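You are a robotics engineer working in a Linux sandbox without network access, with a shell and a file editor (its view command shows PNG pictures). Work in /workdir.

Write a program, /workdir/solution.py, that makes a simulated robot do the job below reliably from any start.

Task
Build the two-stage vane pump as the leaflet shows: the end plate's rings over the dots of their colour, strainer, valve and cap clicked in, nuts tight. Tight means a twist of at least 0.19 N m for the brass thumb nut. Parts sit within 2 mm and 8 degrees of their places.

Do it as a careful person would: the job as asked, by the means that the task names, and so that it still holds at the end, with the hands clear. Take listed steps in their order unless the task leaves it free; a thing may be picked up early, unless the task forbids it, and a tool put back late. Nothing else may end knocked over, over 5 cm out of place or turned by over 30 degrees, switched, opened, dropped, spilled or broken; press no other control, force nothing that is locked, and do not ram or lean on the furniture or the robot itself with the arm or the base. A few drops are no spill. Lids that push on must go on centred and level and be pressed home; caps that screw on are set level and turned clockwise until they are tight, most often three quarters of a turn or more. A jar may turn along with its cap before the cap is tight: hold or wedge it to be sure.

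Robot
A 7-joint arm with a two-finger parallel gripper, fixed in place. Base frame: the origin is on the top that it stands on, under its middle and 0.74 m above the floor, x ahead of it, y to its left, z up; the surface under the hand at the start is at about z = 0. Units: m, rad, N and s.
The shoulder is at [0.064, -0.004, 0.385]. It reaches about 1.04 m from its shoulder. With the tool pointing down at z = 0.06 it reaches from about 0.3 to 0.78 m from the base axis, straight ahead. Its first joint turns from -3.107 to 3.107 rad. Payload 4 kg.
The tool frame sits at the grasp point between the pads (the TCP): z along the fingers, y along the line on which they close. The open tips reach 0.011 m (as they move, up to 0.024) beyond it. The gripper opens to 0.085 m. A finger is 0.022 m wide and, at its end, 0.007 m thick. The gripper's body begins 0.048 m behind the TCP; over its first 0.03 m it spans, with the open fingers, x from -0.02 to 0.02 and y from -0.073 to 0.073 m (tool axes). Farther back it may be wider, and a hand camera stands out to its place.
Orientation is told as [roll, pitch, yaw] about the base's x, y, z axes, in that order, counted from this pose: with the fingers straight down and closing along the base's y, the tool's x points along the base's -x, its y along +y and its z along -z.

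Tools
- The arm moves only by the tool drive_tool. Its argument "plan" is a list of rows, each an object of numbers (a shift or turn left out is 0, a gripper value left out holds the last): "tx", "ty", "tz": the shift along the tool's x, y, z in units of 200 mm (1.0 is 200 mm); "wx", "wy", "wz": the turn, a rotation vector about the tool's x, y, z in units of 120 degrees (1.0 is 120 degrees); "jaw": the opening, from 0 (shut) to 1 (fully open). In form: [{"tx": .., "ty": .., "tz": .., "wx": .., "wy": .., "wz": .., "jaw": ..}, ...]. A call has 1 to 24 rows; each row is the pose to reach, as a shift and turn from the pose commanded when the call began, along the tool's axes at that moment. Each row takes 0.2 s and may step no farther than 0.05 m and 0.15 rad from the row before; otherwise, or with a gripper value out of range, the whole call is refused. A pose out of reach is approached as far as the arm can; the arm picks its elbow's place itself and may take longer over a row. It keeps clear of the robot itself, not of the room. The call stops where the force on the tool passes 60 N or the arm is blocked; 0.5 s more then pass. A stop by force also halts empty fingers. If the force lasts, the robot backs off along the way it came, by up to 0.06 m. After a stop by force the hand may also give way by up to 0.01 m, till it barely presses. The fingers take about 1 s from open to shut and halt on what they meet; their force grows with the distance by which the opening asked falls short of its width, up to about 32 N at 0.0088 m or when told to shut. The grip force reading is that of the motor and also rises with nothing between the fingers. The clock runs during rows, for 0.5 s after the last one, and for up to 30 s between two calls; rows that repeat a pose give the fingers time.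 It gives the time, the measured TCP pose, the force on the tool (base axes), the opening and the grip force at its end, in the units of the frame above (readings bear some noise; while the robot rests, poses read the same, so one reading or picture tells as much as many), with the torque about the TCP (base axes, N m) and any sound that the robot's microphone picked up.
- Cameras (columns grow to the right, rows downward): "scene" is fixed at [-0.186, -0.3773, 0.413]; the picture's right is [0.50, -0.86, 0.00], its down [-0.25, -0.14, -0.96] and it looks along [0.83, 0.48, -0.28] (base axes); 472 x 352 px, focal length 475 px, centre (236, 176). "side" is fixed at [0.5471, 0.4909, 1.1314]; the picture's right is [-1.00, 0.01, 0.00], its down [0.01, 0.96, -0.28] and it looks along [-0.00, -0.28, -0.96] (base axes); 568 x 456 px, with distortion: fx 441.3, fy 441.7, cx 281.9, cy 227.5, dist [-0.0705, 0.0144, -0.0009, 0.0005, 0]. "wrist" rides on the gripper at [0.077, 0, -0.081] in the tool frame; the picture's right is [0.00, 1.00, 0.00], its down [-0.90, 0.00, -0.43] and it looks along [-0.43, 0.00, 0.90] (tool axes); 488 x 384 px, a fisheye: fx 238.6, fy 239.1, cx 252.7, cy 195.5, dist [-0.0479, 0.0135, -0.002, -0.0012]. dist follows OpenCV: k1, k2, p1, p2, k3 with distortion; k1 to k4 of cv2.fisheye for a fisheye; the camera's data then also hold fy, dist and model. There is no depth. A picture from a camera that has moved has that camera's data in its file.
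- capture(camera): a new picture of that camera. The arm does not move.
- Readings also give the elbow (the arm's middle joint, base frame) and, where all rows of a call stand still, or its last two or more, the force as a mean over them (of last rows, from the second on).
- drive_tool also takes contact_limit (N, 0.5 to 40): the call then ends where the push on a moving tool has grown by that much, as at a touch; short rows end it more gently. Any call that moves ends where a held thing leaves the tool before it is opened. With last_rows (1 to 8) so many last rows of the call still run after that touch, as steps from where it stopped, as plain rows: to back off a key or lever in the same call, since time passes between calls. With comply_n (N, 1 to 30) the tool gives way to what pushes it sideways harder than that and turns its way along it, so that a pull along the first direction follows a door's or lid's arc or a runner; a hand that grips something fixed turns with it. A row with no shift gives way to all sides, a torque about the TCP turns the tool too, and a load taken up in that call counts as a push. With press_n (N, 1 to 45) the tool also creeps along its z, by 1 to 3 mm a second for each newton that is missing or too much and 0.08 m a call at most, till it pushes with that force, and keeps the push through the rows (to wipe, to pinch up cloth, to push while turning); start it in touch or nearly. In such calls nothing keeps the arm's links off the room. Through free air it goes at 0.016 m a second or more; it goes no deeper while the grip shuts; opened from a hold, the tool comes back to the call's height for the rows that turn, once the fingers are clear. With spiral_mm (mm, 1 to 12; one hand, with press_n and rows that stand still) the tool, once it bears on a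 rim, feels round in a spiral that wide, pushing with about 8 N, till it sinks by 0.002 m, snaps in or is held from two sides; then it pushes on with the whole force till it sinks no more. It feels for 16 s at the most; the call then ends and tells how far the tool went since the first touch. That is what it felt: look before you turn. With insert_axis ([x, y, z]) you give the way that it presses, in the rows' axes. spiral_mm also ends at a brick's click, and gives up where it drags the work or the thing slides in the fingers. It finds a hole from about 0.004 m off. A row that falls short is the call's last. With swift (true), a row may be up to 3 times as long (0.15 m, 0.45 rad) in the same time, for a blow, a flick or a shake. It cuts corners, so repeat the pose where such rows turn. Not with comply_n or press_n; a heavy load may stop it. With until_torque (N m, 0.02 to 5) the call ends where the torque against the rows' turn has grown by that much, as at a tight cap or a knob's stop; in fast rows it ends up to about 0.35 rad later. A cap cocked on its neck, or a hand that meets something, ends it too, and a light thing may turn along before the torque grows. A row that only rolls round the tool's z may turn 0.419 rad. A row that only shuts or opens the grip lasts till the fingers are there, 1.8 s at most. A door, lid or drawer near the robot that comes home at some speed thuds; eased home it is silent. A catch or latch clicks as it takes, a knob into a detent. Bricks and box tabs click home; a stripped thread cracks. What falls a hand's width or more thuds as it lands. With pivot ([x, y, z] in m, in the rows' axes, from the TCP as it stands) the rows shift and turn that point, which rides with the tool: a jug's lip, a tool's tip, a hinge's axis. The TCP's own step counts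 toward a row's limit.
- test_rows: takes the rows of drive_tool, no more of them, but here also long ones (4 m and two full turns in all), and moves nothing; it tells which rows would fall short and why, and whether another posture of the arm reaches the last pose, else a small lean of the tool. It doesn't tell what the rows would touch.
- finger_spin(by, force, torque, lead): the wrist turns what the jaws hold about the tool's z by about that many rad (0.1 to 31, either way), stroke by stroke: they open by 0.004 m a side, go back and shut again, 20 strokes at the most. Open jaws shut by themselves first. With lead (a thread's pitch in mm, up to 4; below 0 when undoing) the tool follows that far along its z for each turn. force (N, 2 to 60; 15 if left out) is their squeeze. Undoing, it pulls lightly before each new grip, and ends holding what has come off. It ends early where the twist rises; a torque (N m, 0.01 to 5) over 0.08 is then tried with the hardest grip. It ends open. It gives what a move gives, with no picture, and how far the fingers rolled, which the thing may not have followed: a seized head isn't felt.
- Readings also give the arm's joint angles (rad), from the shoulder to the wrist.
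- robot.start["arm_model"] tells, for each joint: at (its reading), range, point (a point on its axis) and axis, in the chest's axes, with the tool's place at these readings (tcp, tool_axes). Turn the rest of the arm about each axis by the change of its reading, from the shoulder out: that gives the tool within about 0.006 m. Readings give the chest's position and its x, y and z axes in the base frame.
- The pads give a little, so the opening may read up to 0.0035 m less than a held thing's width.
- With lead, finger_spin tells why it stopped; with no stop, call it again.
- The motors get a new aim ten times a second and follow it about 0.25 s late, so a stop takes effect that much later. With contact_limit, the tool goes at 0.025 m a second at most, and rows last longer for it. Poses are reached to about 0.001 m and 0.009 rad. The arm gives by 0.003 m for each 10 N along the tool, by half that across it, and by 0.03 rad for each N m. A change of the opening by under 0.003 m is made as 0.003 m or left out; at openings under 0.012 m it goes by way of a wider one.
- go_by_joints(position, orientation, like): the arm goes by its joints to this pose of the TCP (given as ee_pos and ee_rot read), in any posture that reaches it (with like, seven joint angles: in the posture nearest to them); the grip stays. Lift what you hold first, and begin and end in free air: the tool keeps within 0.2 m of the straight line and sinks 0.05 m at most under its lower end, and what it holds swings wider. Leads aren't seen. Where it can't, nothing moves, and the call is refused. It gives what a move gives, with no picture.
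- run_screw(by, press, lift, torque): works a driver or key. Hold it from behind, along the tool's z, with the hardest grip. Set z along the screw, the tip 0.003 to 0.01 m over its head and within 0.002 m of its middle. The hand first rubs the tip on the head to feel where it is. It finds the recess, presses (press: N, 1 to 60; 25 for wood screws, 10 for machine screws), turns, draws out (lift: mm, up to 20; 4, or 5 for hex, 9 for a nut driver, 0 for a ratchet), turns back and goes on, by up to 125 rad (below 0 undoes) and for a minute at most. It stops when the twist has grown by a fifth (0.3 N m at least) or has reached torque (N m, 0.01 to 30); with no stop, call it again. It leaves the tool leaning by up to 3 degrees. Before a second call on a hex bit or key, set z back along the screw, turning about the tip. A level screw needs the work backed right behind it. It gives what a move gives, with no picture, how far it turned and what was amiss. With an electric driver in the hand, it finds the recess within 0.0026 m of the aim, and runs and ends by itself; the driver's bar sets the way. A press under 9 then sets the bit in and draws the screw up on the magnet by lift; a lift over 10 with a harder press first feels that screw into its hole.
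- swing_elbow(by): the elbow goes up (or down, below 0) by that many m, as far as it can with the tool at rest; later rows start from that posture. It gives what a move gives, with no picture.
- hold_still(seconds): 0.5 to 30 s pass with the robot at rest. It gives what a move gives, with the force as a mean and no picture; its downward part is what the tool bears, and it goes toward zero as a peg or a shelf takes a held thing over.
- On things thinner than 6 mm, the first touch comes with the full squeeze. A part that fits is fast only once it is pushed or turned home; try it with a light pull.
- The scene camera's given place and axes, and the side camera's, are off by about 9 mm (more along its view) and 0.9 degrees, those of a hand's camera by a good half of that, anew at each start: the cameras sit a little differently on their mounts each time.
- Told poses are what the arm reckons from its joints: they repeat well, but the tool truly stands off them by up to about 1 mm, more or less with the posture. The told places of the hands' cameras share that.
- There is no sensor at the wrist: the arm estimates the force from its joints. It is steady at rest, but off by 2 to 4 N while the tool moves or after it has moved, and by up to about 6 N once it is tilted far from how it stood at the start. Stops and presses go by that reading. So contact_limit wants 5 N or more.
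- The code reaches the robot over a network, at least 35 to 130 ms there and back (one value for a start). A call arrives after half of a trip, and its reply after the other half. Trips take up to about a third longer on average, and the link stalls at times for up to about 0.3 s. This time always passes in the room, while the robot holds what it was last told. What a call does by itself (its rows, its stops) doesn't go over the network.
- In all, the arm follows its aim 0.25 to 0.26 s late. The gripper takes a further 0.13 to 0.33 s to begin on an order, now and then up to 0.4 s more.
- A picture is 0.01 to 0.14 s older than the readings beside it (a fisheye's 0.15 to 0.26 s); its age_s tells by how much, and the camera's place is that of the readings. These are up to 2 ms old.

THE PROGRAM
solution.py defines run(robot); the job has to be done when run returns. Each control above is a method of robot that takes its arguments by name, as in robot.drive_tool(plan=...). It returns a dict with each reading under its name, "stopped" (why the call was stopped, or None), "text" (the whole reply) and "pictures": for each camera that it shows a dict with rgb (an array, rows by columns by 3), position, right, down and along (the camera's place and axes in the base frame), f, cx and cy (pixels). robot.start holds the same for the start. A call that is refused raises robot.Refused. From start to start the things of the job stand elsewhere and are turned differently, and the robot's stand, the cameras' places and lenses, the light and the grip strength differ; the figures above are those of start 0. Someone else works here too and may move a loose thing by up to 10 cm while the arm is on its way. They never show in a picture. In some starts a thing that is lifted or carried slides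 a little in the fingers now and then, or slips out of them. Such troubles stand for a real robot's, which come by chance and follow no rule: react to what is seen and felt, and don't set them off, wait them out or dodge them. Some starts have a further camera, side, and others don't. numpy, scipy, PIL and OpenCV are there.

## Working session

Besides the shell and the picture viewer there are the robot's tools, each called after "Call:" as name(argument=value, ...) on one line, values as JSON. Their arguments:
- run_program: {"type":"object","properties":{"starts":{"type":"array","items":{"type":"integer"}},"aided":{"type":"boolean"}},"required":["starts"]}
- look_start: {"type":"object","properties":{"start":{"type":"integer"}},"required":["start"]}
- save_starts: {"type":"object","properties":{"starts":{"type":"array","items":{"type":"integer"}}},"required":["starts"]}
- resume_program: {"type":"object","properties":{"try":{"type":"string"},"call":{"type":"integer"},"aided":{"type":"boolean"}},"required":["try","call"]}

Start 0 reads:
clock: 0.0
ee_pos: [0.3733, 0.365, 0.3163]
ee_rot: [0.0, 0.002, 0.002]
ft_force: [0.0, 0.0, 0.0]
ft_torque: [0.0, 0.0, 0.0]
finger_gap: 0.0853
finger_force: 0.0
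joint angles: [0.773, 0.49, -0.133, 1.513, 0.068, 1.141, 2.225]
elbow: [0.2049, 0.134, 0.7561]
chest position: [-0.0002, -0.0002, 0.3849]
chest axes: [[1.0, 0.0, 0.0], [0.0, 1.0, 0.0], [0.0, 0.0, 1.0]]
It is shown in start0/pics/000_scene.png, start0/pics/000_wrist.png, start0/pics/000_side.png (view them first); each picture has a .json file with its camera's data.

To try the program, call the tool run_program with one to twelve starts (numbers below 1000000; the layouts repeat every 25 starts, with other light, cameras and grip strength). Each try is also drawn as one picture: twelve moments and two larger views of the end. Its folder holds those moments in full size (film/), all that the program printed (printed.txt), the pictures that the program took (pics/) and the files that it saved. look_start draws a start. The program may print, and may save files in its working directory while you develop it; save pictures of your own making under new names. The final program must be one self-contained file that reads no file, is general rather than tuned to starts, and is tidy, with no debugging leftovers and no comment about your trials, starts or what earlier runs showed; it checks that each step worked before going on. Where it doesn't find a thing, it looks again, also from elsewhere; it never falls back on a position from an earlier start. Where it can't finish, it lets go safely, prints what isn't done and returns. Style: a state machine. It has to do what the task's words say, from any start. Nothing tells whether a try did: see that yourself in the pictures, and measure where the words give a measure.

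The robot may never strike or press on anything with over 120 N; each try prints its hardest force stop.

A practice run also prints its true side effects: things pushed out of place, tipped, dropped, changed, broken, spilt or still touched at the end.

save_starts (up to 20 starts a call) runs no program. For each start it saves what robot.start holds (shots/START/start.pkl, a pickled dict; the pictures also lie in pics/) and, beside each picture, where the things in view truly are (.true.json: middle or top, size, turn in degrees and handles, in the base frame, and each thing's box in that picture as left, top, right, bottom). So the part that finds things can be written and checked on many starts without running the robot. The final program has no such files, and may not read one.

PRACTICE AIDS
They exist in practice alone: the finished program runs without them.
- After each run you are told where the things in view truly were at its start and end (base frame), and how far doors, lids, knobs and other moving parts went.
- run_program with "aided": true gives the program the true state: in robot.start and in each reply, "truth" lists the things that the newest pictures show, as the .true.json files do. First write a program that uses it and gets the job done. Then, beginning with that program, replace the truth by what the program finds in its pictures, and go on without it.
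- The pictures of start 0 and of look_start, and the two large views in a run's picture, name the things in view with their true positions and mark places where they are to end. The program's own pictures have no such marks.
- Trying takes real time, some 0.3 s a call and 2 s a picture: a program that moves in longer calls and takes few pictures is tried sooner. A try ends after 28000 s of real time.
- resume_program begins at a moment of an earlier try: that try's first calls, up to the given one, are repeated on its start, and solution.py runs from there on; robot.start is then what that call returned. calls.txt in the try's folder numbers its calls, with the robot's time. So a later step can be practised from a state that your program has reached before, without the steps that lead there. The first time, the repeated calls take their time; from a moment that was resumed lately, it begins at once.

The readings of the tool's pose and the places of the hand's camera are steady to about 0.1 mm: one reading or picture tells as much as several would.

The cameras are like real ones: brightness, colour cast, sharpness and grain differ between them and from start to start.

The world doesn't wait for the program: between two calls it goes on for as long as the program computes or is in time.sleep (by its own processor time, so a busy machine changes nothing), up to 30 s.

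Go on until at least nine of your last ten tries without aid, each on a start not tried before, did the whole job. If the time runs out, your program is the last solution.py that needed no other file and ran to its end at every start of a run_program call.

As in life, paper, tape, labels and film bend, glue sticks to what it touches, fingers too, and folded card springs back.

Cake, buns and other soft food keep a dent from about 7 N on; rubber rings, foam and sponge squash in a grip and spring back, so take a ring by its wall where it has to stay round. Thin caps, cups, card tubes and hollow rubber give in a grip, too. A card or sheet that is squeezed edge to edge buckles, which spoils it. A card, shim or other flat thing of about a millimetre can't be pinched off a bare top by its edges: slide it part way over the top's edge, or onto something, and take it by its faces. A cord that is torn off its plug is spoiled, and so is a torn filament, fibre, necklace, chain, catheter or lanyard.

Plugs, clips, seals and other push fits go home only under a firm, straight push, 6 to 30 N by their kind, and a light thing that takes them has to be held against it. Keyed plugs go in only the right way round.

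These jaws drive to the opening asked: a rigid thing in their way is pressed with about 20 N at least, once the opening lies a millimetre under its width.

```bash
cd /workdir; ls -laR . | head -50; for f in start0/pics/*.json; do echo $f; cat $f; echo; done; nproc; free -g; python3 -c "import cv2, numpy, scipy; print(cv2.__version__, numpy.__version__, scipy.__version__)"
```

```text
.:
total 16
drwxr-xr-x  4 agent agent 4096 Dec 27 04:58 .
drwxr-xr-x 22 root  root  4096 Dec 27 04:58 ..
drwxr-xr-x  2 agent agent 4096 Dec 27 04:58 pics
drwxr-xr-x  3 agent agent 4096 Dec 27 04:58 start0

./pics:
total 8
drwxr-xr-x 2 agent agent 4096 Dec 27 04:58 .
drwxr-xr-x 4 agent agent 4096 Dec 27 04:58 ..

./start0:
total 12
drwxr-xr-x 3 agent agent 4096 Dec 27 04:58 .
drwxr-xr-x 4 agent agent 4096 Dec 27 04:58 ..
drwxr-xr-x 2 agent agent 4096 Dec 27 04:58 pics

./start0/pics:
total 848
drwxr-xr-x 2 agent agent   4096 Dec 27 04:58 .
drwxr-xr-x 3 agent agent   4096 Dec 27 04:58 ..
-rw-r--r-- 1 agent agent    198 Jan  1  1970 000_scene.json
-rw-r--r-- 1 agent agent 252632 Jan  1  1970 000_scene.png
-rw-r--r-- 1 agent agent    272 Jan  1  1970 000_side.json
-rw-r--r-- 1 agent agent 330973 Jan  1  1970 000_side.png
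-rw-r--r-- 1 agent agent    271 Jan  1  1970 000_wrist.json
-rw-r--r-- 1 agent agent 261266 Jan  1  1970 000_wrist.png
start0/pics/000_scene.json
{"position": [-0.186, -0.3773, 0.413], "right": [0.5031, -0.8642, 0.0], "down": [-0.2461, -0.1433, -0.9586], "along": [0.8284, 0.4823, -0.2848], "f": 475.0, "cx": 236.0, "cy": 176.0, "age_s": 0.038}
start0/pics/000_side.json
{"position": [0.5471, 0.4909, 1.1314], "right": [-1.0, 0.0095, 0.0], "down": [0.0091, 0.961, -0.2764], "along": [-0.0026, -0.2764, -0.961], "f": 441.3, "cx": 281.9, "cy": 227.5, "fy": 441.7, "dist": [-0.0705, 0.0144, -0.0009, 0.0005, 0], "model": "radial", "age_s": 0.043}
start0/pics/000_wrist.json
{"position": [0.2969, 0.3655, 0.3976], "right": [-0.0017, 1.0, -0.0007], "down": [0.904, 0.0018, 0.4277], "along": [0.4277, 0.0002, -0.904], "f": 238.6, "cx": 252.7, "cy": 195.5, "fy": 239.1, "dist": [-0.0479, 0.0135, -0.002, -0.0012], "model": "fisheye", "age_s": 0.169}
2
               total        used        free      shared  buff/cache   available
Mem:               3           0           3           0           0           3
Swap:              0           0           0
4.12.0 2.3.5 1.16.1
```

View /workdir/start0/pics/000_scene.png

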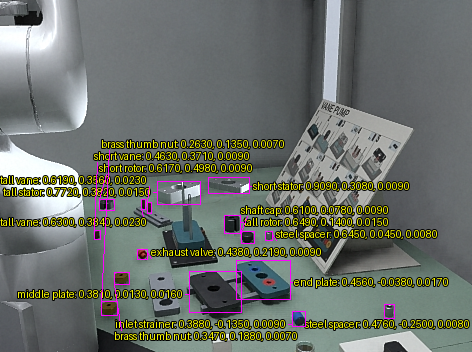

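View /workdir/start0/pics/000_wrist.png

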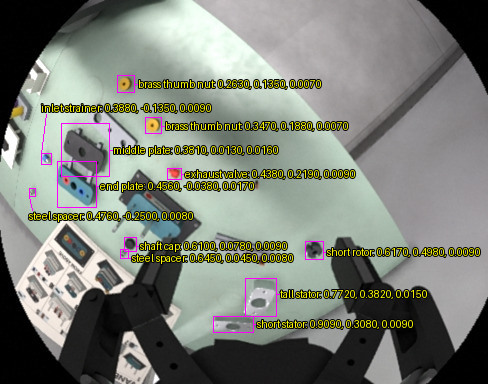

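View /workdir/start0/pics/000_side.png

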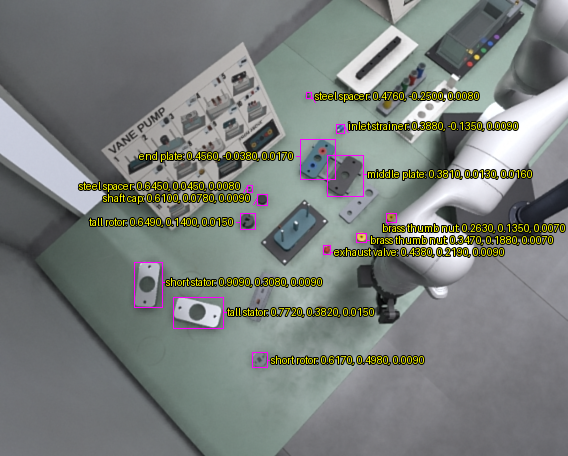

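Call:
save_starts(starts=[0,1,2,3,4,5,6,7,8,9,10,11])

```text
shots/0: start.pkl, pics/000_scene.true.json, pics/000_wrist.true.json, pics/000_side.true.json
shots/1: start.pkl, pics/000_scene.true.json, pics/000_wrist.true.json, pics/000_side.true.json
shots/2: start.pkl, pics/000_scene.true.json, pics/000_wrist.true.json, pics/000_side.true.json
shots/3: start.pkl, pics/000_scene.true.json, pics/000_wrist.true.json, pics/000_side.true.json
shots/4: start.pkl, pics/000_scene.true.json, pics/000_wrist.true.json, pics/000_side.true.json
shots/5: start.pkl, pics/000_scene.true.json, pics/000_wrist.true.json, pics/000_side.true.json
shots/6: start.pkl, pics/000_scene.true.json, pics/000_wrist.true.json, pics/000_side.true.json
shots/7: start.pkl, pics/000_scene.true.json, pics/000_wrist.true.json, pics/000_side.true.json
shots/8: start.pkl, pics/000_scene.true.json, pics/000_wrist.true.json, pics/000_side.true.json
shots/9: start.pkl, pics/000_scene.true.json, pics/000_wrist.true.json, pics/000_side.true.json
shots/10: start.pkl, pics/000_scene.true.json, pics/000_wrist.true.json, pics/000_side.true.json
shots/11: start.pkl, pics/000_scene.true.json, pics/000_wrist.true.json, pics/000_side.true.json
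```

```bash
cd /workdir; ls -R shots/0 shots/1; for f in shots/0/pics/*.true.json; do echo $f; cat $f; echo; done; python3 -c "
import pickle
d=pickle.load(open('shots/0/start.pkl','rb'))
for k,v in d.items():
    if k!='pictures': print(k,v)
for k,v in d['pictures'].items(): print(k,{a:(b if a!='rgb' else b.shape) for a,b in v.items()})
"
```

```text
shots/0:
pics
start.pkl

shots/0/pics:
000_scene.json
000_scene.png
000_scene.true.json
000_side.json
000_side.png
000_side.true.json
000_wrist.json
000_wrist.png
000_wrist.true.json

shots/1:
pics
start.pkl

shots/1/pics:
000_scene.json
000_scene.png
000_scene.true.json
000_side.json
000_side.png
000_side.true.json
000_wrist.json
000_wrist.png
000_wrist.true.json
shots/0/pics/000_scene.true.json
{"time_s": 0.0, "things": [{"name": "tall stator", "centre": [0.772, 0.382, 0.015], "size": [0.116, 0.054, 0.03], "yaw": 166.0, "tilt": 0, "foot_top_z": [0.0, 0.03], "box": [157, 181, 200, 204]}, {"name": "tall rotor", "centre": [0.649, 0.14, 0.015], "size": [0.035, 0.036, 0.029], "yaw": -121.0, "tilt": 0, "foot_top_z": [0.0, 0.029], "box": [224, 215, 240, 233]}, {"name": "tall vane", "centre": [0.63, 0.384, 0.023], "size": [0.01, 0.005, 0.029], "yaw": -111.0, "tilt": 0, "foot_top_z": [0.008, 0.037], "box": [141, 199, 145, 209]}, {"name": "tall vane", "centre": [0.619, 0.356, 0.023], "size": [0.01, 0.005, 0.029], "yaw": -111.0, "tilt": 0, "foot_top_z": [0.008, 0.037], "box": [147, 202, 151, 213]}, {"name": "middle plate", "centre": [0.381, 0.013, 0.016], "size": [0.116, 0.054, 0.008], "yaw": -124.0, "tilt": 0, "foot_top_z": [0.012, 0.02], "box": [189, 271, 241, 312]}, {"name": "short stator", "centre": [0.909, 0.308, 0.009], "size": [0.116, 0.054, 0.018], "yaw": 86.0, "tilt": 0, "foot_top_z": [0.0, 0.018], "box": [208, 177, 249,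 193]}, {"name": "short rotor", "centre": [0.617, 0.498, 0.009], "size": [0.035, 0.036, 0.017], "yaw": 35.0, "tilt": 0, "foot_top_z": [0.0, 0.017], "box": [99, 199, 114, 210]}, {"name": "short vane", "centre": [0.463, 0.371, 0.009], "size": [0.01, 0.005, 0.017], "yaw": -9.0, "tilt": 0, "foot_top_z": [0.0, 0.017], "box": [94, 230, 100, 239]}, {"name": "end plate", "centre": [0.456, -0.038, 0.017], "size": [0.116, 0.054, 0.01], "yaw": -124.0, "tilt": 0, "foot_top_z": [0.012, 0.022], "box": [236, 260, 290, 299]}, {"name": "steel spacer", "centre": [0.476, -0.25, 0.008], "size": [0.014, 0.014, 0.016], "yaw": -95.0, "tilt": 0, "foot_top_z": [0.0, 0.016], "box": [384, 304, 394, 318]}, {"name": "steel spacer", "centre": [0.645, 0.045, 0.008], "size": [0.014, 0.014, 0.016], "yaw": 15.0, "tilt": 0, "foot_top_z": [0.0, 0.016], "box": [265, 231, 272, 240]}, {"name": "inlet strainer", "centre": [0.388, -0.135, 0.009], "size": [0.017, 0.017, 0.022], "yaw": 44.0, "tilt": 90, "foot_top_z": [0.0, 0.017], "box": [292, 311, 305, 326]}, {"name": "exhaust valve", "centre": [0.438, 0.219, 0.009], "size": [0.017, 0.017, 0.022], "yaw": -119.0, "tilt": 90, "foot_top_z": [0.0, 0.017], "box": [137, 249, 147, 259]}, {"name": "shaft cap", "centre": [0.61, 0.078, 0.009], "size": [0.027, 0.027, 0.018], "yaw": -180.0, "tilt": 0, "foot_top_z": [0.0, 0.018], "box": [241, 231, 254, 243]}, {"name": "brass thumb nut", "centre": [0.347, 0.188, 0.007], "size": [0.025, 0.025, 0.014], "yaw": 131.0, "tilt": 0, "foot_top_z": [0.0, 0.014], "box": [114, 272, 129, 284]}, {"name": "brass thumb nut", "centre": [0.263, 0.135, 0.007], "size": [0.025, 0.025, 0.014], "yaw": 18.0, "tilt": 0, "foot_top_z": [0.0, 0.014], "box": [101, 301, 117, 315]}]}
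shots/0/pics/000_side.true.json
{"time_s": 0.0, "things": [{"name": "tall stator", "centre": [0.772, 0.382, 0.015], "size": [0.116, 0.054, 0.03], "yaw": 166.0, "tilt": 0, "foot_top_z": [0.0, 0.03], "box": [173, 297, 223, 328]}, {"name": "tall rotor", "centre": [0.649, 0.14, 0.015], "size": [0.035, 0.036, 0.029], "yaw": -121.0, "tilt": 0, "foot_top_z": [0.0, 0.029], "box": [240, 213, 255, 229]}, {"name": "tall vane", "centre": [0.63, 0.384, 0.023], "size": [0.01, 0.005, 0.029], "yaw": -111.0, "tilt": 0, "foot_top_z": [0.008, 0.037]}, {"name": "tall vane", "centre": [0.619, 0.356, 0.023], "size": [0.01, 0.005, 0.029], "yaw": -111.0, "tilt": 0, "foot_top_z": [0.008, 0.037]}, {"name": "middle plate", "centre": [0.381, 0.013, 0.016], "size": [0.116, 0.054, 0.008], "yaw": -124.0, "tilt": 0, "foot_top_z": [0.012, 0.02], "box": [327, 155, 363, 196]}, {"name": "short stator", "centre": [0.909, 0.308, 0.009], "size": [0.116, 0.054, 0.018], "yaw": 86.0, "tilt": 0, "foot_top_z": [0.0, 0.018], "box": [134, 262, 162, 307]}, {"name": "short rotor", "centre": [0.617, 0.498, 0.009], "size": [0.035, 0.036, 0.017], "yaw": 35.0, "tilt": 0, "foot_top_z": [0.0, 0.017], "box": [252, 352, 267, 367]}, {"name": "short vane", "centre": [0.463, 0.371, 0.009], "size": [0.01, 0.005, 0.017], "yaw": -9.0, "tilt": 0, "foot_top_z": [0.0, 0.017]}, {"name": "end plate", "centre": [0.456, -0.038, 0.017], "size": [0.116, 0.054, 0.01], "yaw": -124.0, "tilt": 0, "foot_top_z": [0.012, 0.022], "box": [300, 139, 335, 179]}, {"name": "steel spacer", "centre": [0.476, -0.25, 0.008], "size": [0.014, 0.014, 0.016], "yaw": -95.0, "tilt": 0, "foot_top_z": [0.0, 0.016], "box": [306, 92, 311, 98]}, {"name": "steel spacer", "centre": [0.645, 0.045, 0.008], "size": [0.014, 0.014, 0.016], "yaw": 15.0, "tilt": 0, "foot_top_z":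 [0.0, 0.016], "box": [247, 185, 252, 192]}, {"name": "inlet strainer", "centre": [0.388, -0.135, 0.009], "size": [0.017, 0.017, 0.022], "yaw": 44.0, "tilt": 90, "foot_top_z": [0.0, 0.017], "box": [336, 124, 344, 133]}, {"name": "exhaust valve", "centre": [0.438, 0.219, 0.009], "size": [0.017, 0.017, 0.022], "yaw": -119.0, "tilt": 90, "foot_top_z": [0.0, 0.017], "box": [323, 245, 330, 254]}, {"name": "shaft cap", "centre": [0.61, 0.078, 0.009], "size": [0.027, 0.027, 0.018], "yaw": -180.0, "tilt": 0, "foot_top_z": [0.0, 0.018], "box": [257, 194, 267, 205]}, {"name": "brass thumb nut", "centre": [0.347, 0.188, 0.007], "size": [0.025, 0.025, 0.014], "yaw": 131.0, "tilt": 0, "foot_top_z": [0.0, 0.014], "box": [356, 233, 366, 242]}, {"name": "brass thumb nut", "centre": [0.263, 0.135, 0.007], "size": [0.025, 0.025, 0.014], "yaw": 18.0, "tilt": 0, "foot_top_z": [0.0, 0.014], "box": [386, 213, 396, 222]}]}
shots/0/pics/000_wrist.true.json
{"time_s": 0.0, "things": [{"name": "tall stator", "centre": [0.772, 0.382, 0.015], "size": [0.116, 0.054, 0.03], "yaw": 166.0, "tilt": 0, "foot_top_z": [0.0, 0.03], "box": [245, 278, 276, 316]}, {"name": "tall rotor", "centre": [0.649, 0.14, 0.015], "size": [0.035, 0.036, 0.029], "yaw": -121.0, "tilt": 0, "foot_top_z": [0.0, 0.029]}, {"name": "tall vane", "centre": [0.63, 0.384, 0.023], "size": [0.01, 0.005, 0.029], "yaw": -111.0, "tilt": 0, "foot_top_z": [0.008, 0.037]}, {"name": "tall vane", "centre": [0.619, 0.356, 0.023], "size": [0.01, 0.005, 0.029], "yaw": -111.0, "tilt": 0, "foot_top_z": [0.008, 0.037]}, {"name": "middle plate", "centre": [0.381, 0.013, 0.016], "size": [0.116, 0.054, 0.008], "yaw": -124.0, "tilt": 0, "foot_top_z": [0.012, 0.02], "box": [61, 123, 109, 176]}, {"name": "short stator", "centre": [0.909, 0.308, 0.009], "size":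 [0.116, 0.054, 0.018], "yaw": 86.0, "tilt": 0, "foot_top_z": [0.0, 0.018], "box": [213, 316, 253, 332]}, {"name": "short rotor", "centre": [0.617, 0.498, 0.009], "size": [0.035, 0.036, 0.017], "yaw": 35.0, "tilt": 0, "foot_top_z": [0.0, 0.017], "box": [305, 241, 323, 259]}, {"name": "short vane", "centre": [0.463, 0.371, 0.009], "size": [0.01, 0.005, 0.017], "yaw": -9.0, "tilt": 0, "foot_top_z": [0.0, 0.017]}, {"name": "end plate", "centre": [0.456, -0.038, 0.017], "size": [0.116, 0.054, 0.01], "yaw": -124.0, "tilt": 0, "foot_top_z": [0.012, 0.022], "box": [57, 161, 96, 207]}, {"name": "steel spacer", "centre": [0.476, -0.25, 0.008], "size": [0.014, 0.014, 0.016], "yaw": -95.0, "tilt": 0, "foot_top_z": [0.0, 0.016], "box": [29, 188, 35, 196]}, {"name": "steel spacer", "centre": [0.645, 0.045, 0.008], "size": [0.014, 0.014, 0.016], "yaw": 15.0, "tilt": 0, "foot_top_z": [0.0, 0.016], "box": [120, 249, 128, 258]}, {"name": "inlet strainer", "centre": [0.388, -0.135, 0.009], "size": [0.017, 0.017, 0.022], "yaw": 44.0, "tilt": 90, "foot_top_z": [0.0, 0.017], "box": [41, 153, 51, 164]}, {"name": "exhaust valve", "centre": [0.438, 0.219, 0.009], "size": [0.017, 0.017, 0.022], "yaw": -119.0, "tilt": 90, "foot_top_z": [0.0, 0.017], "box": [167, 168, 181, 179]}, {"name": "shaft cap", "centre": [0.61, 0.078, 0.009], "size": [0.027, 0.027, 0.018], "yaw": -180.0, "tilt": 0, "foot_top_z": [0.0, 0.018], "box": [124, 237, 136, 251]}, {"name": "brass thumb nut", "centre": [0.347, 0.188, 0.007], "size": [0.025, 0.025, 0.014], "yaw": 131.0, "tilt": 0, "foot_top_z": [0.0, 0.014], "box": [145, 117, 161, 133]}, {"name": "brass thumb nut", "centre": [0.263, 0.135, 0.007], "size": [0.025, 0.025, 0.014], "yaw": 18.0, "tilt": 0, "foot_top_z": [0.0, 0.014], "box": [117, 75, 134, 92]}]}
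stopped None
text clock: 0.0
ee_pos: [0.3733, 0.365, 0.3163]
ee_rot: [0.0, 0.002, 0.002]
ft_force: [0.0, 0.0, 0.0]
ft_torque: [0.0, 0.0, 0.0]
finger_gap: 0.0853
finger_force: 0.0
joint angles: [0.773, 0.49, -0.133, 1.513, 0.068, 1.141, 2.225]
elbow: [0.2049, 0.134, 0.7561]
chest position: [-0.0002, -0.0002, 0.3849]
chest axes: [[1.0, 0.0, 0.0], [0.0, 1.0, 0.0], [0.0, 0.0, 1.0]]
clock 0.0
ee_pos [0.3733, 0.365, 0.3163]
ee_rot [0.0, 0.002, 0.002]
ft_force [0.0, 0.0, 0.0]
ft_torque [0.0, 0.0, 0.0]
finger_gap 0.0853
finger_force 0.0
joint angles [0.773, 0.49, -0.133, 1.513, 0.068, 1.141, 2.225]
elbow [0.2049, 0.134, 0.7561]
chest position [-0.0002, -0.0002, 0.3849]
chest axes [[1.0, 0.0, 0.0], [0.0, 1.0, 0.0], [0.0, 0.0, 1.0]]
arm_model {'at': [0.77231, 0.49114, -0.13282, 1.51372, 0.06807, 1.14232, 2.2246], 'range': [[-3.05433, 3.05433], [-2.19911, 2.19911], [-3.05433, 3.05433], [0.03491, 2.53073], [-3.05433, 3.05433], [-2.04204, 2.04204], [-3.05433, 3.05433]], 'point': [[0.06, 0.0, -0.1283], [0.0638, -0.0039, 0.0], [0.1393, 0.0608, 0.1855], [0.2054, 0.1341, 0.3715], [0.3155, 0.2886, 0.2851], [0.3739, 0.3653, 0.2409], [0.3735, 0.3653, 0.0735]], 'axis': [[0.0, 0.0, 1.0], [-0.6978, 0.7163, 0.0], [-0.3378, -0.3291, -0.8818], [-0.7753, 0.6285, 0.0624], [-0.552, -0.7224, 0.4165], [-0.7944, 0.6074, 0.0006], [0.0011, 0.0005, 1.0]], 'slides': [False, False, False, False, False, False, False], 'tcp': [0.3734, 0.3652, -0.0686], 'tool_axes': [[-1.0, -0.0009, 0.0011], [-0.0009, 1.0, -0.0005], [-0.0011, -0.0005, -1.0]]}
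scene {'position': array([-0.186 , -0.3773,  0.413 ]), 'right': array([ 0.5031, -0.8642,  0.    ]), 'down': array([-0.2461, -0.1433, -0.9586]), 'along': array([ 0.8284,  0.4823, -0.2848]), 'f': 475.0, 'cx': 236.0, 'cy': 176.0, 'age_s': 0.038, 'rgb': (352, 472, 3)}
wrist {'position': array([0.2969, 0.3655, 0.3976]), 'right': array([-1.7e-03,  1.0e+00, -7.0e-04]), 'down': array([0.904 , 0.0018, 0.4277]), 'along': array([ 4.277e-01,  2.000e-04, -9.040e-01]), 'f': 238.6, 'cx': 252.7, 'cy': 195.5, 'fy': 239.1, 'dist': array([-0.0479,  0.0135, -0.002 , -0.0012]), 'model': 'fisheye', 'age_s': 0.169, 'rgb': (384, 488, 3)}
side {'position': array([0.5471, 0.4909, 1.1314]), 'right': array([-1.    ,  0.0095,  0.    ]), 'down': array([ 0.0091,  0.961 , -0.2764]), 'along': array([-0.0026, -0.2764, -0.961 ]), 'f': 441.3, 'cx': 281.9, 'cy': 227.5, 'fy': 441.7, 'dist': array([-0.0705,  0.0144, -0.0009,  0.0005,  0.    ]), 'model': 'radial', 'age_s': 0.043, 'rgb': (456, 568, 3)}
```

```bash
cd /workdir; mkdir -p v; python3 -c "
import cv2,numpy as np
for c in ['scene','side','wrist']:
    im=cv2.imread(f'shots/0/pics/000_{c}.png')
    cv2.imwrite(f'v/s0_{c}.png',cv2.resize(im,None,fx=3,fy=3,interpolation=cv2.INTER_CUBIC))
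"
```

```text
(no output)
```

View /workdir/v/s0_scene.png

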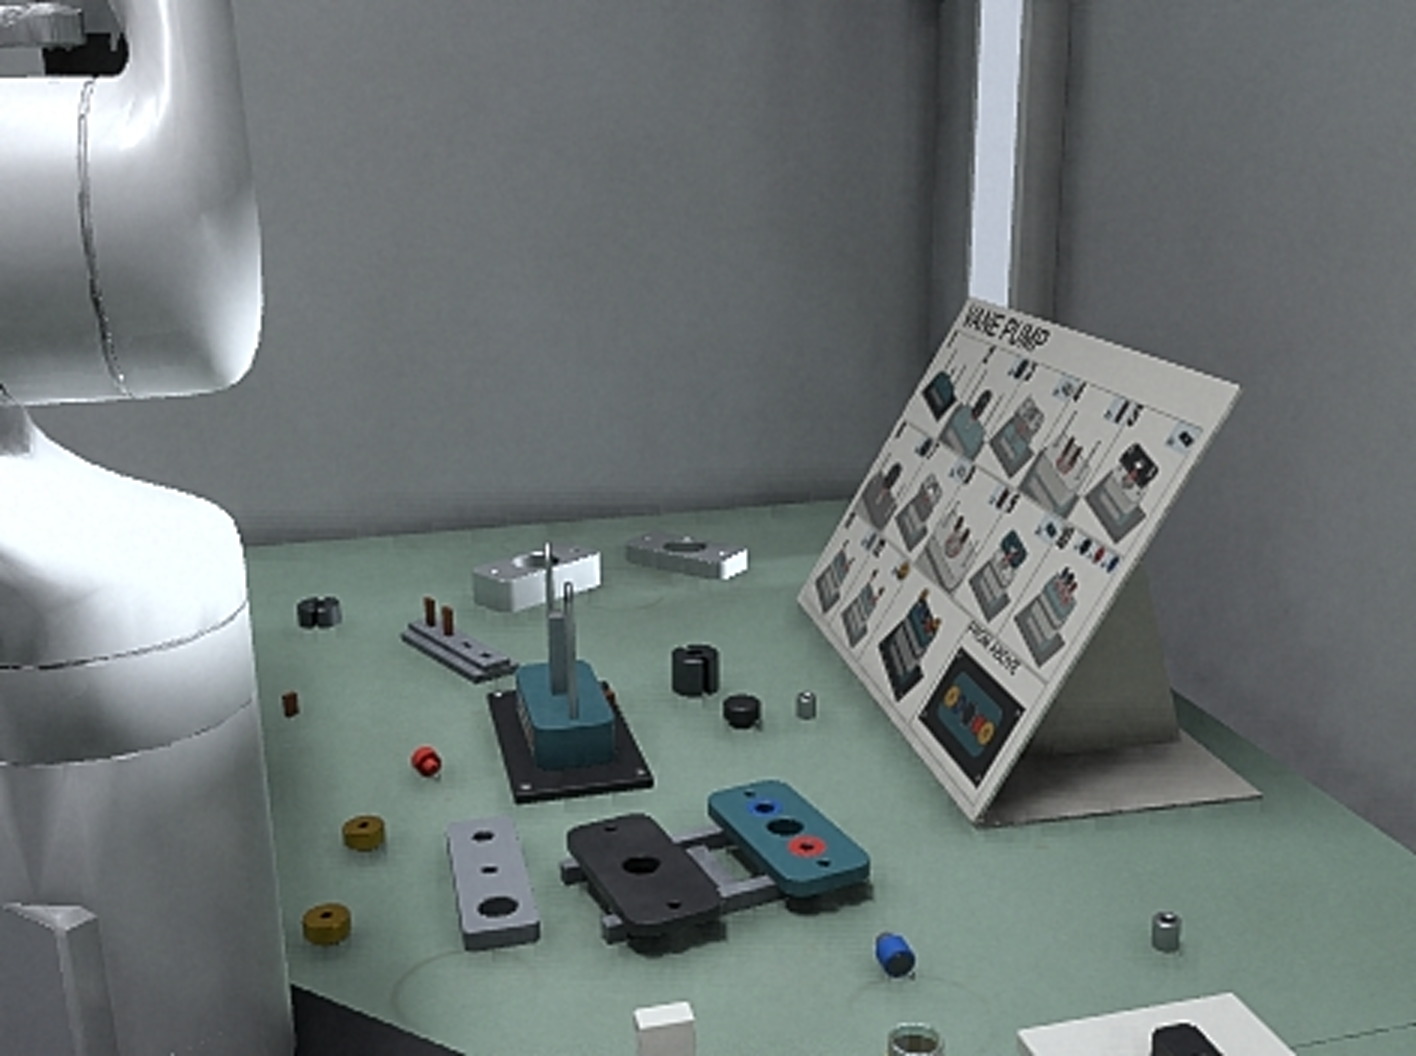

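View /workdir/v/s0_side.png

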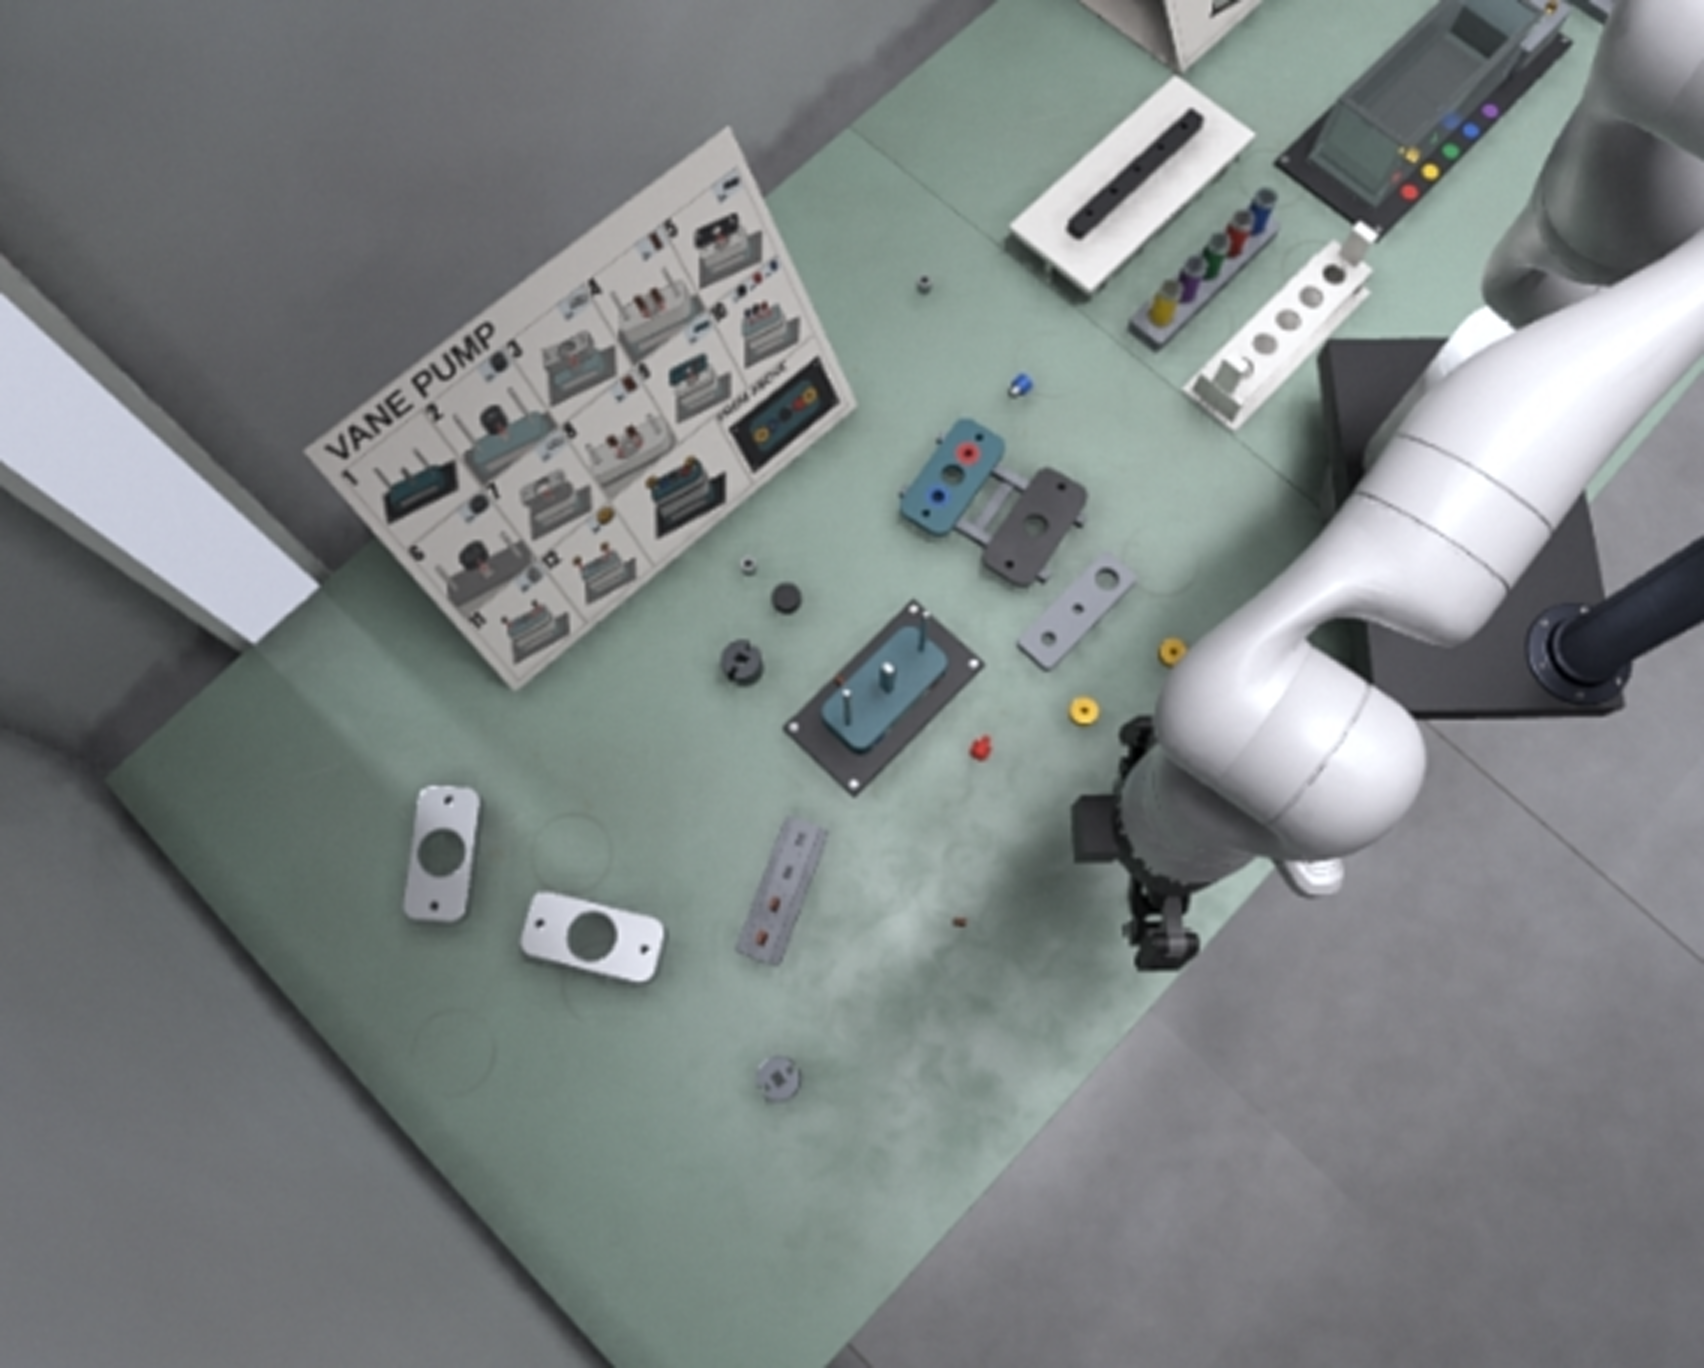

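View /workdir/v/s0_wrist.png

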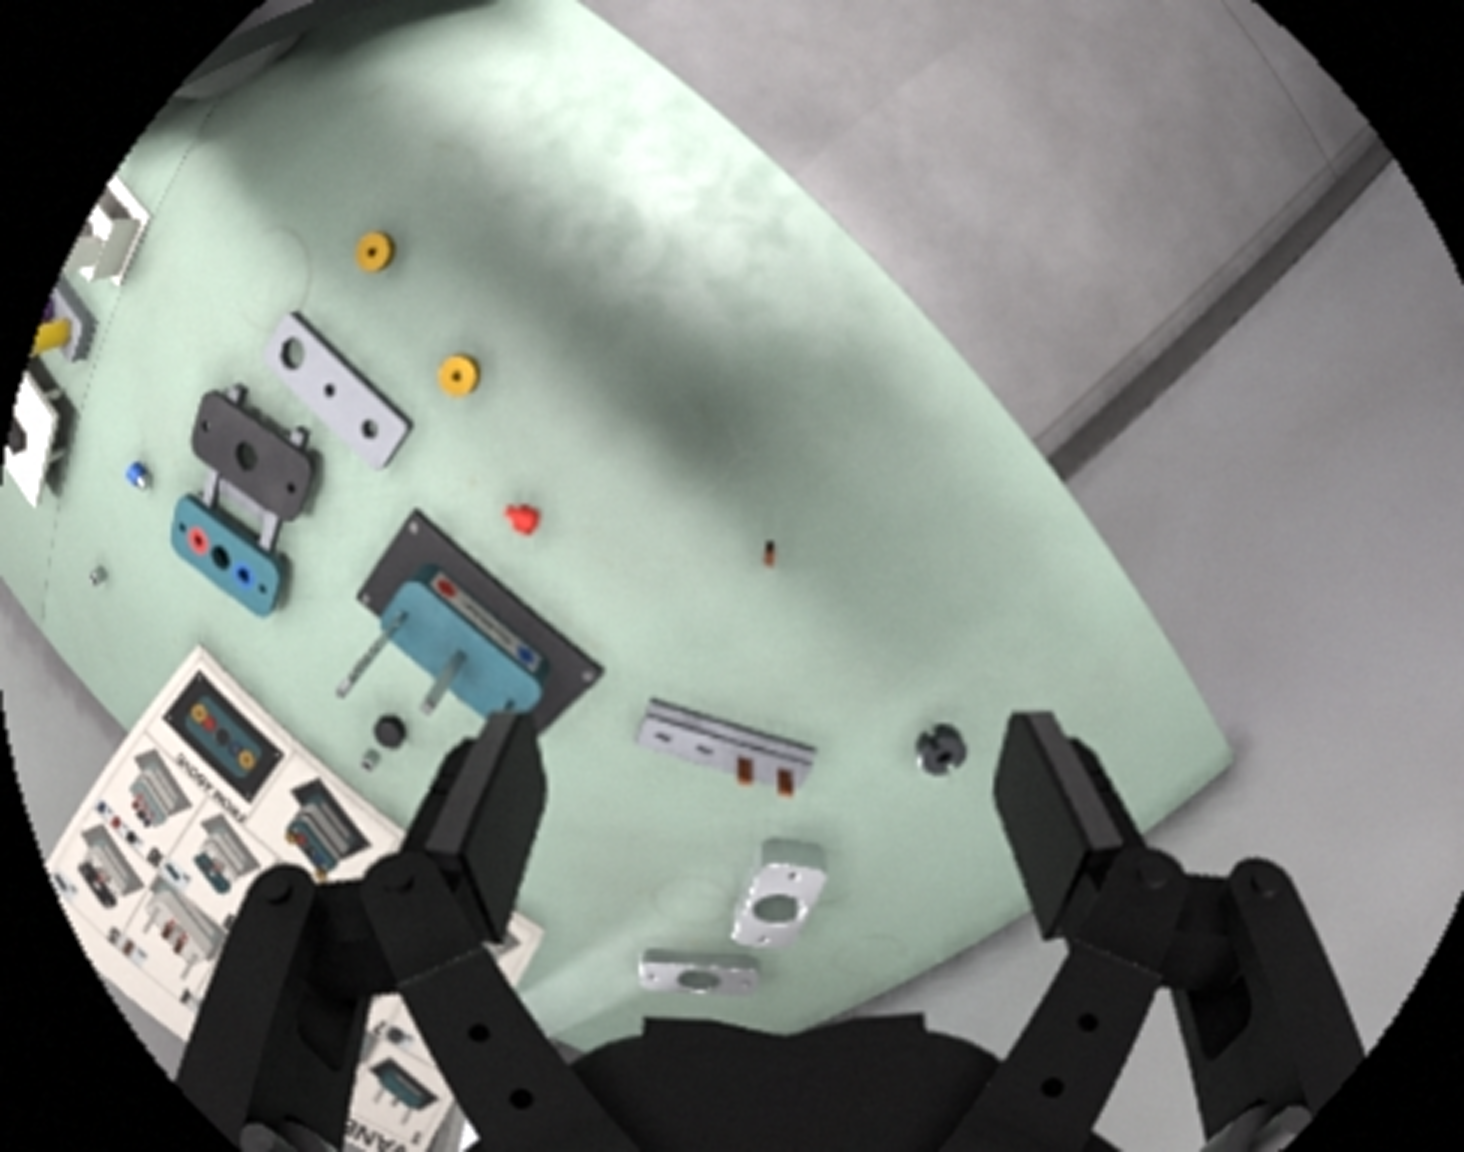

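Call:
save_starts(starts=[12,13,14,15,16,17,18,19,20,21,22,23,24,25,26,27])

```text
shots/12: start.pkl, pics/000_scene.true.json, pics/000_wrist.true.json, pics/000_side.true.json
shots/13: start.pkl, pics/000_scene.true.json, pics/000_wrist.true.json, pics/000_side.true.json
shots/14: start.pkl, pics/000_scene.true.json, pics/000_wrist.true.json, pics/000_side.true.json
shots/15: start.pkl, pics/000_scene.true.json, pics/000_wrist.true.json, pics/000_side.true.json
shots/16: start.pkl, pics/000_scene.true.json, pics/000_wrist.true.json, pics/000_side.true.json
shots/17: start.pkl, pics/000_scene.true.json, pics/000_wrist.true.json, pics/000_side.true.json
shots/18: start.pkl, pics/000_scene.true.json, pics/000_wrist.true.json, pics/000_side.true.json
shots/19: start.pkl, pics/000_scene.true.json, pics/000_wrist.true.json, pics/000_side.true.json
shots/20: start.pkl, pics/000_scene.true.json, pics/000_wrist.true.json, pics/000_side.true.json
shots/21: start.pkl, pics/000_scene.true.json, pics/000_wrist.true.json, pics/000_side.true.json
shots/22: start.pkl, pics/000_scene.true.json, pics/000_wrist.true.json, pics/000_side.true.json
shots/23: start.pkl, pics/000_scene.true.json, pics/000_wrist.true.json, pics/000_side.true.json
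shots/24: start.pkl, pics/000_scene.true.json, pics/000_wrist.true.json, pics/000_side.true.json
shots/25: start.pkl, pics/000_scene.true.json, pics/000_wrist.true.json, pics/000_side.true.json
shots/26: start.pkl, pics/000_scene.true.json, pics/000_wrist.true.json, pics/000_side.true.json
shots/27: start.pkl, pics/000_scene.true.json, pics/000_wrist.true.json, pics/000_side.true.json
```

Call:
look_start(start=1)

```text
clock: 0.0
ee_pos: [0.4713, -0.026, 0.3999]
ee_rot: [0.0, 0.0, -0.002]
ft_force: [0.0, 0.0, 0.0]
ft_torque: [0.0, 0.0, 0.0]
finger_gap: 0.0851
finger_force: 0.0
joint angles: [2.182, -0.799, 1.442, 1.602, 0.794, 1.642, 2.417]
elbow: [0.2399, -0.2371, 0.6831]
chest position: [-0.0, 0.0, 0.3847]
chest axes: [[1.0, -0.0002, 0.0], [0.0002, 1.0, 0.0], [0.0, 0.0, 1.0]]
pictures: runs/003_start1/pics/000_scene.png, runs/003_start1/pics/000_wrist.png, runs/003_start1/pics/000_side.png
```

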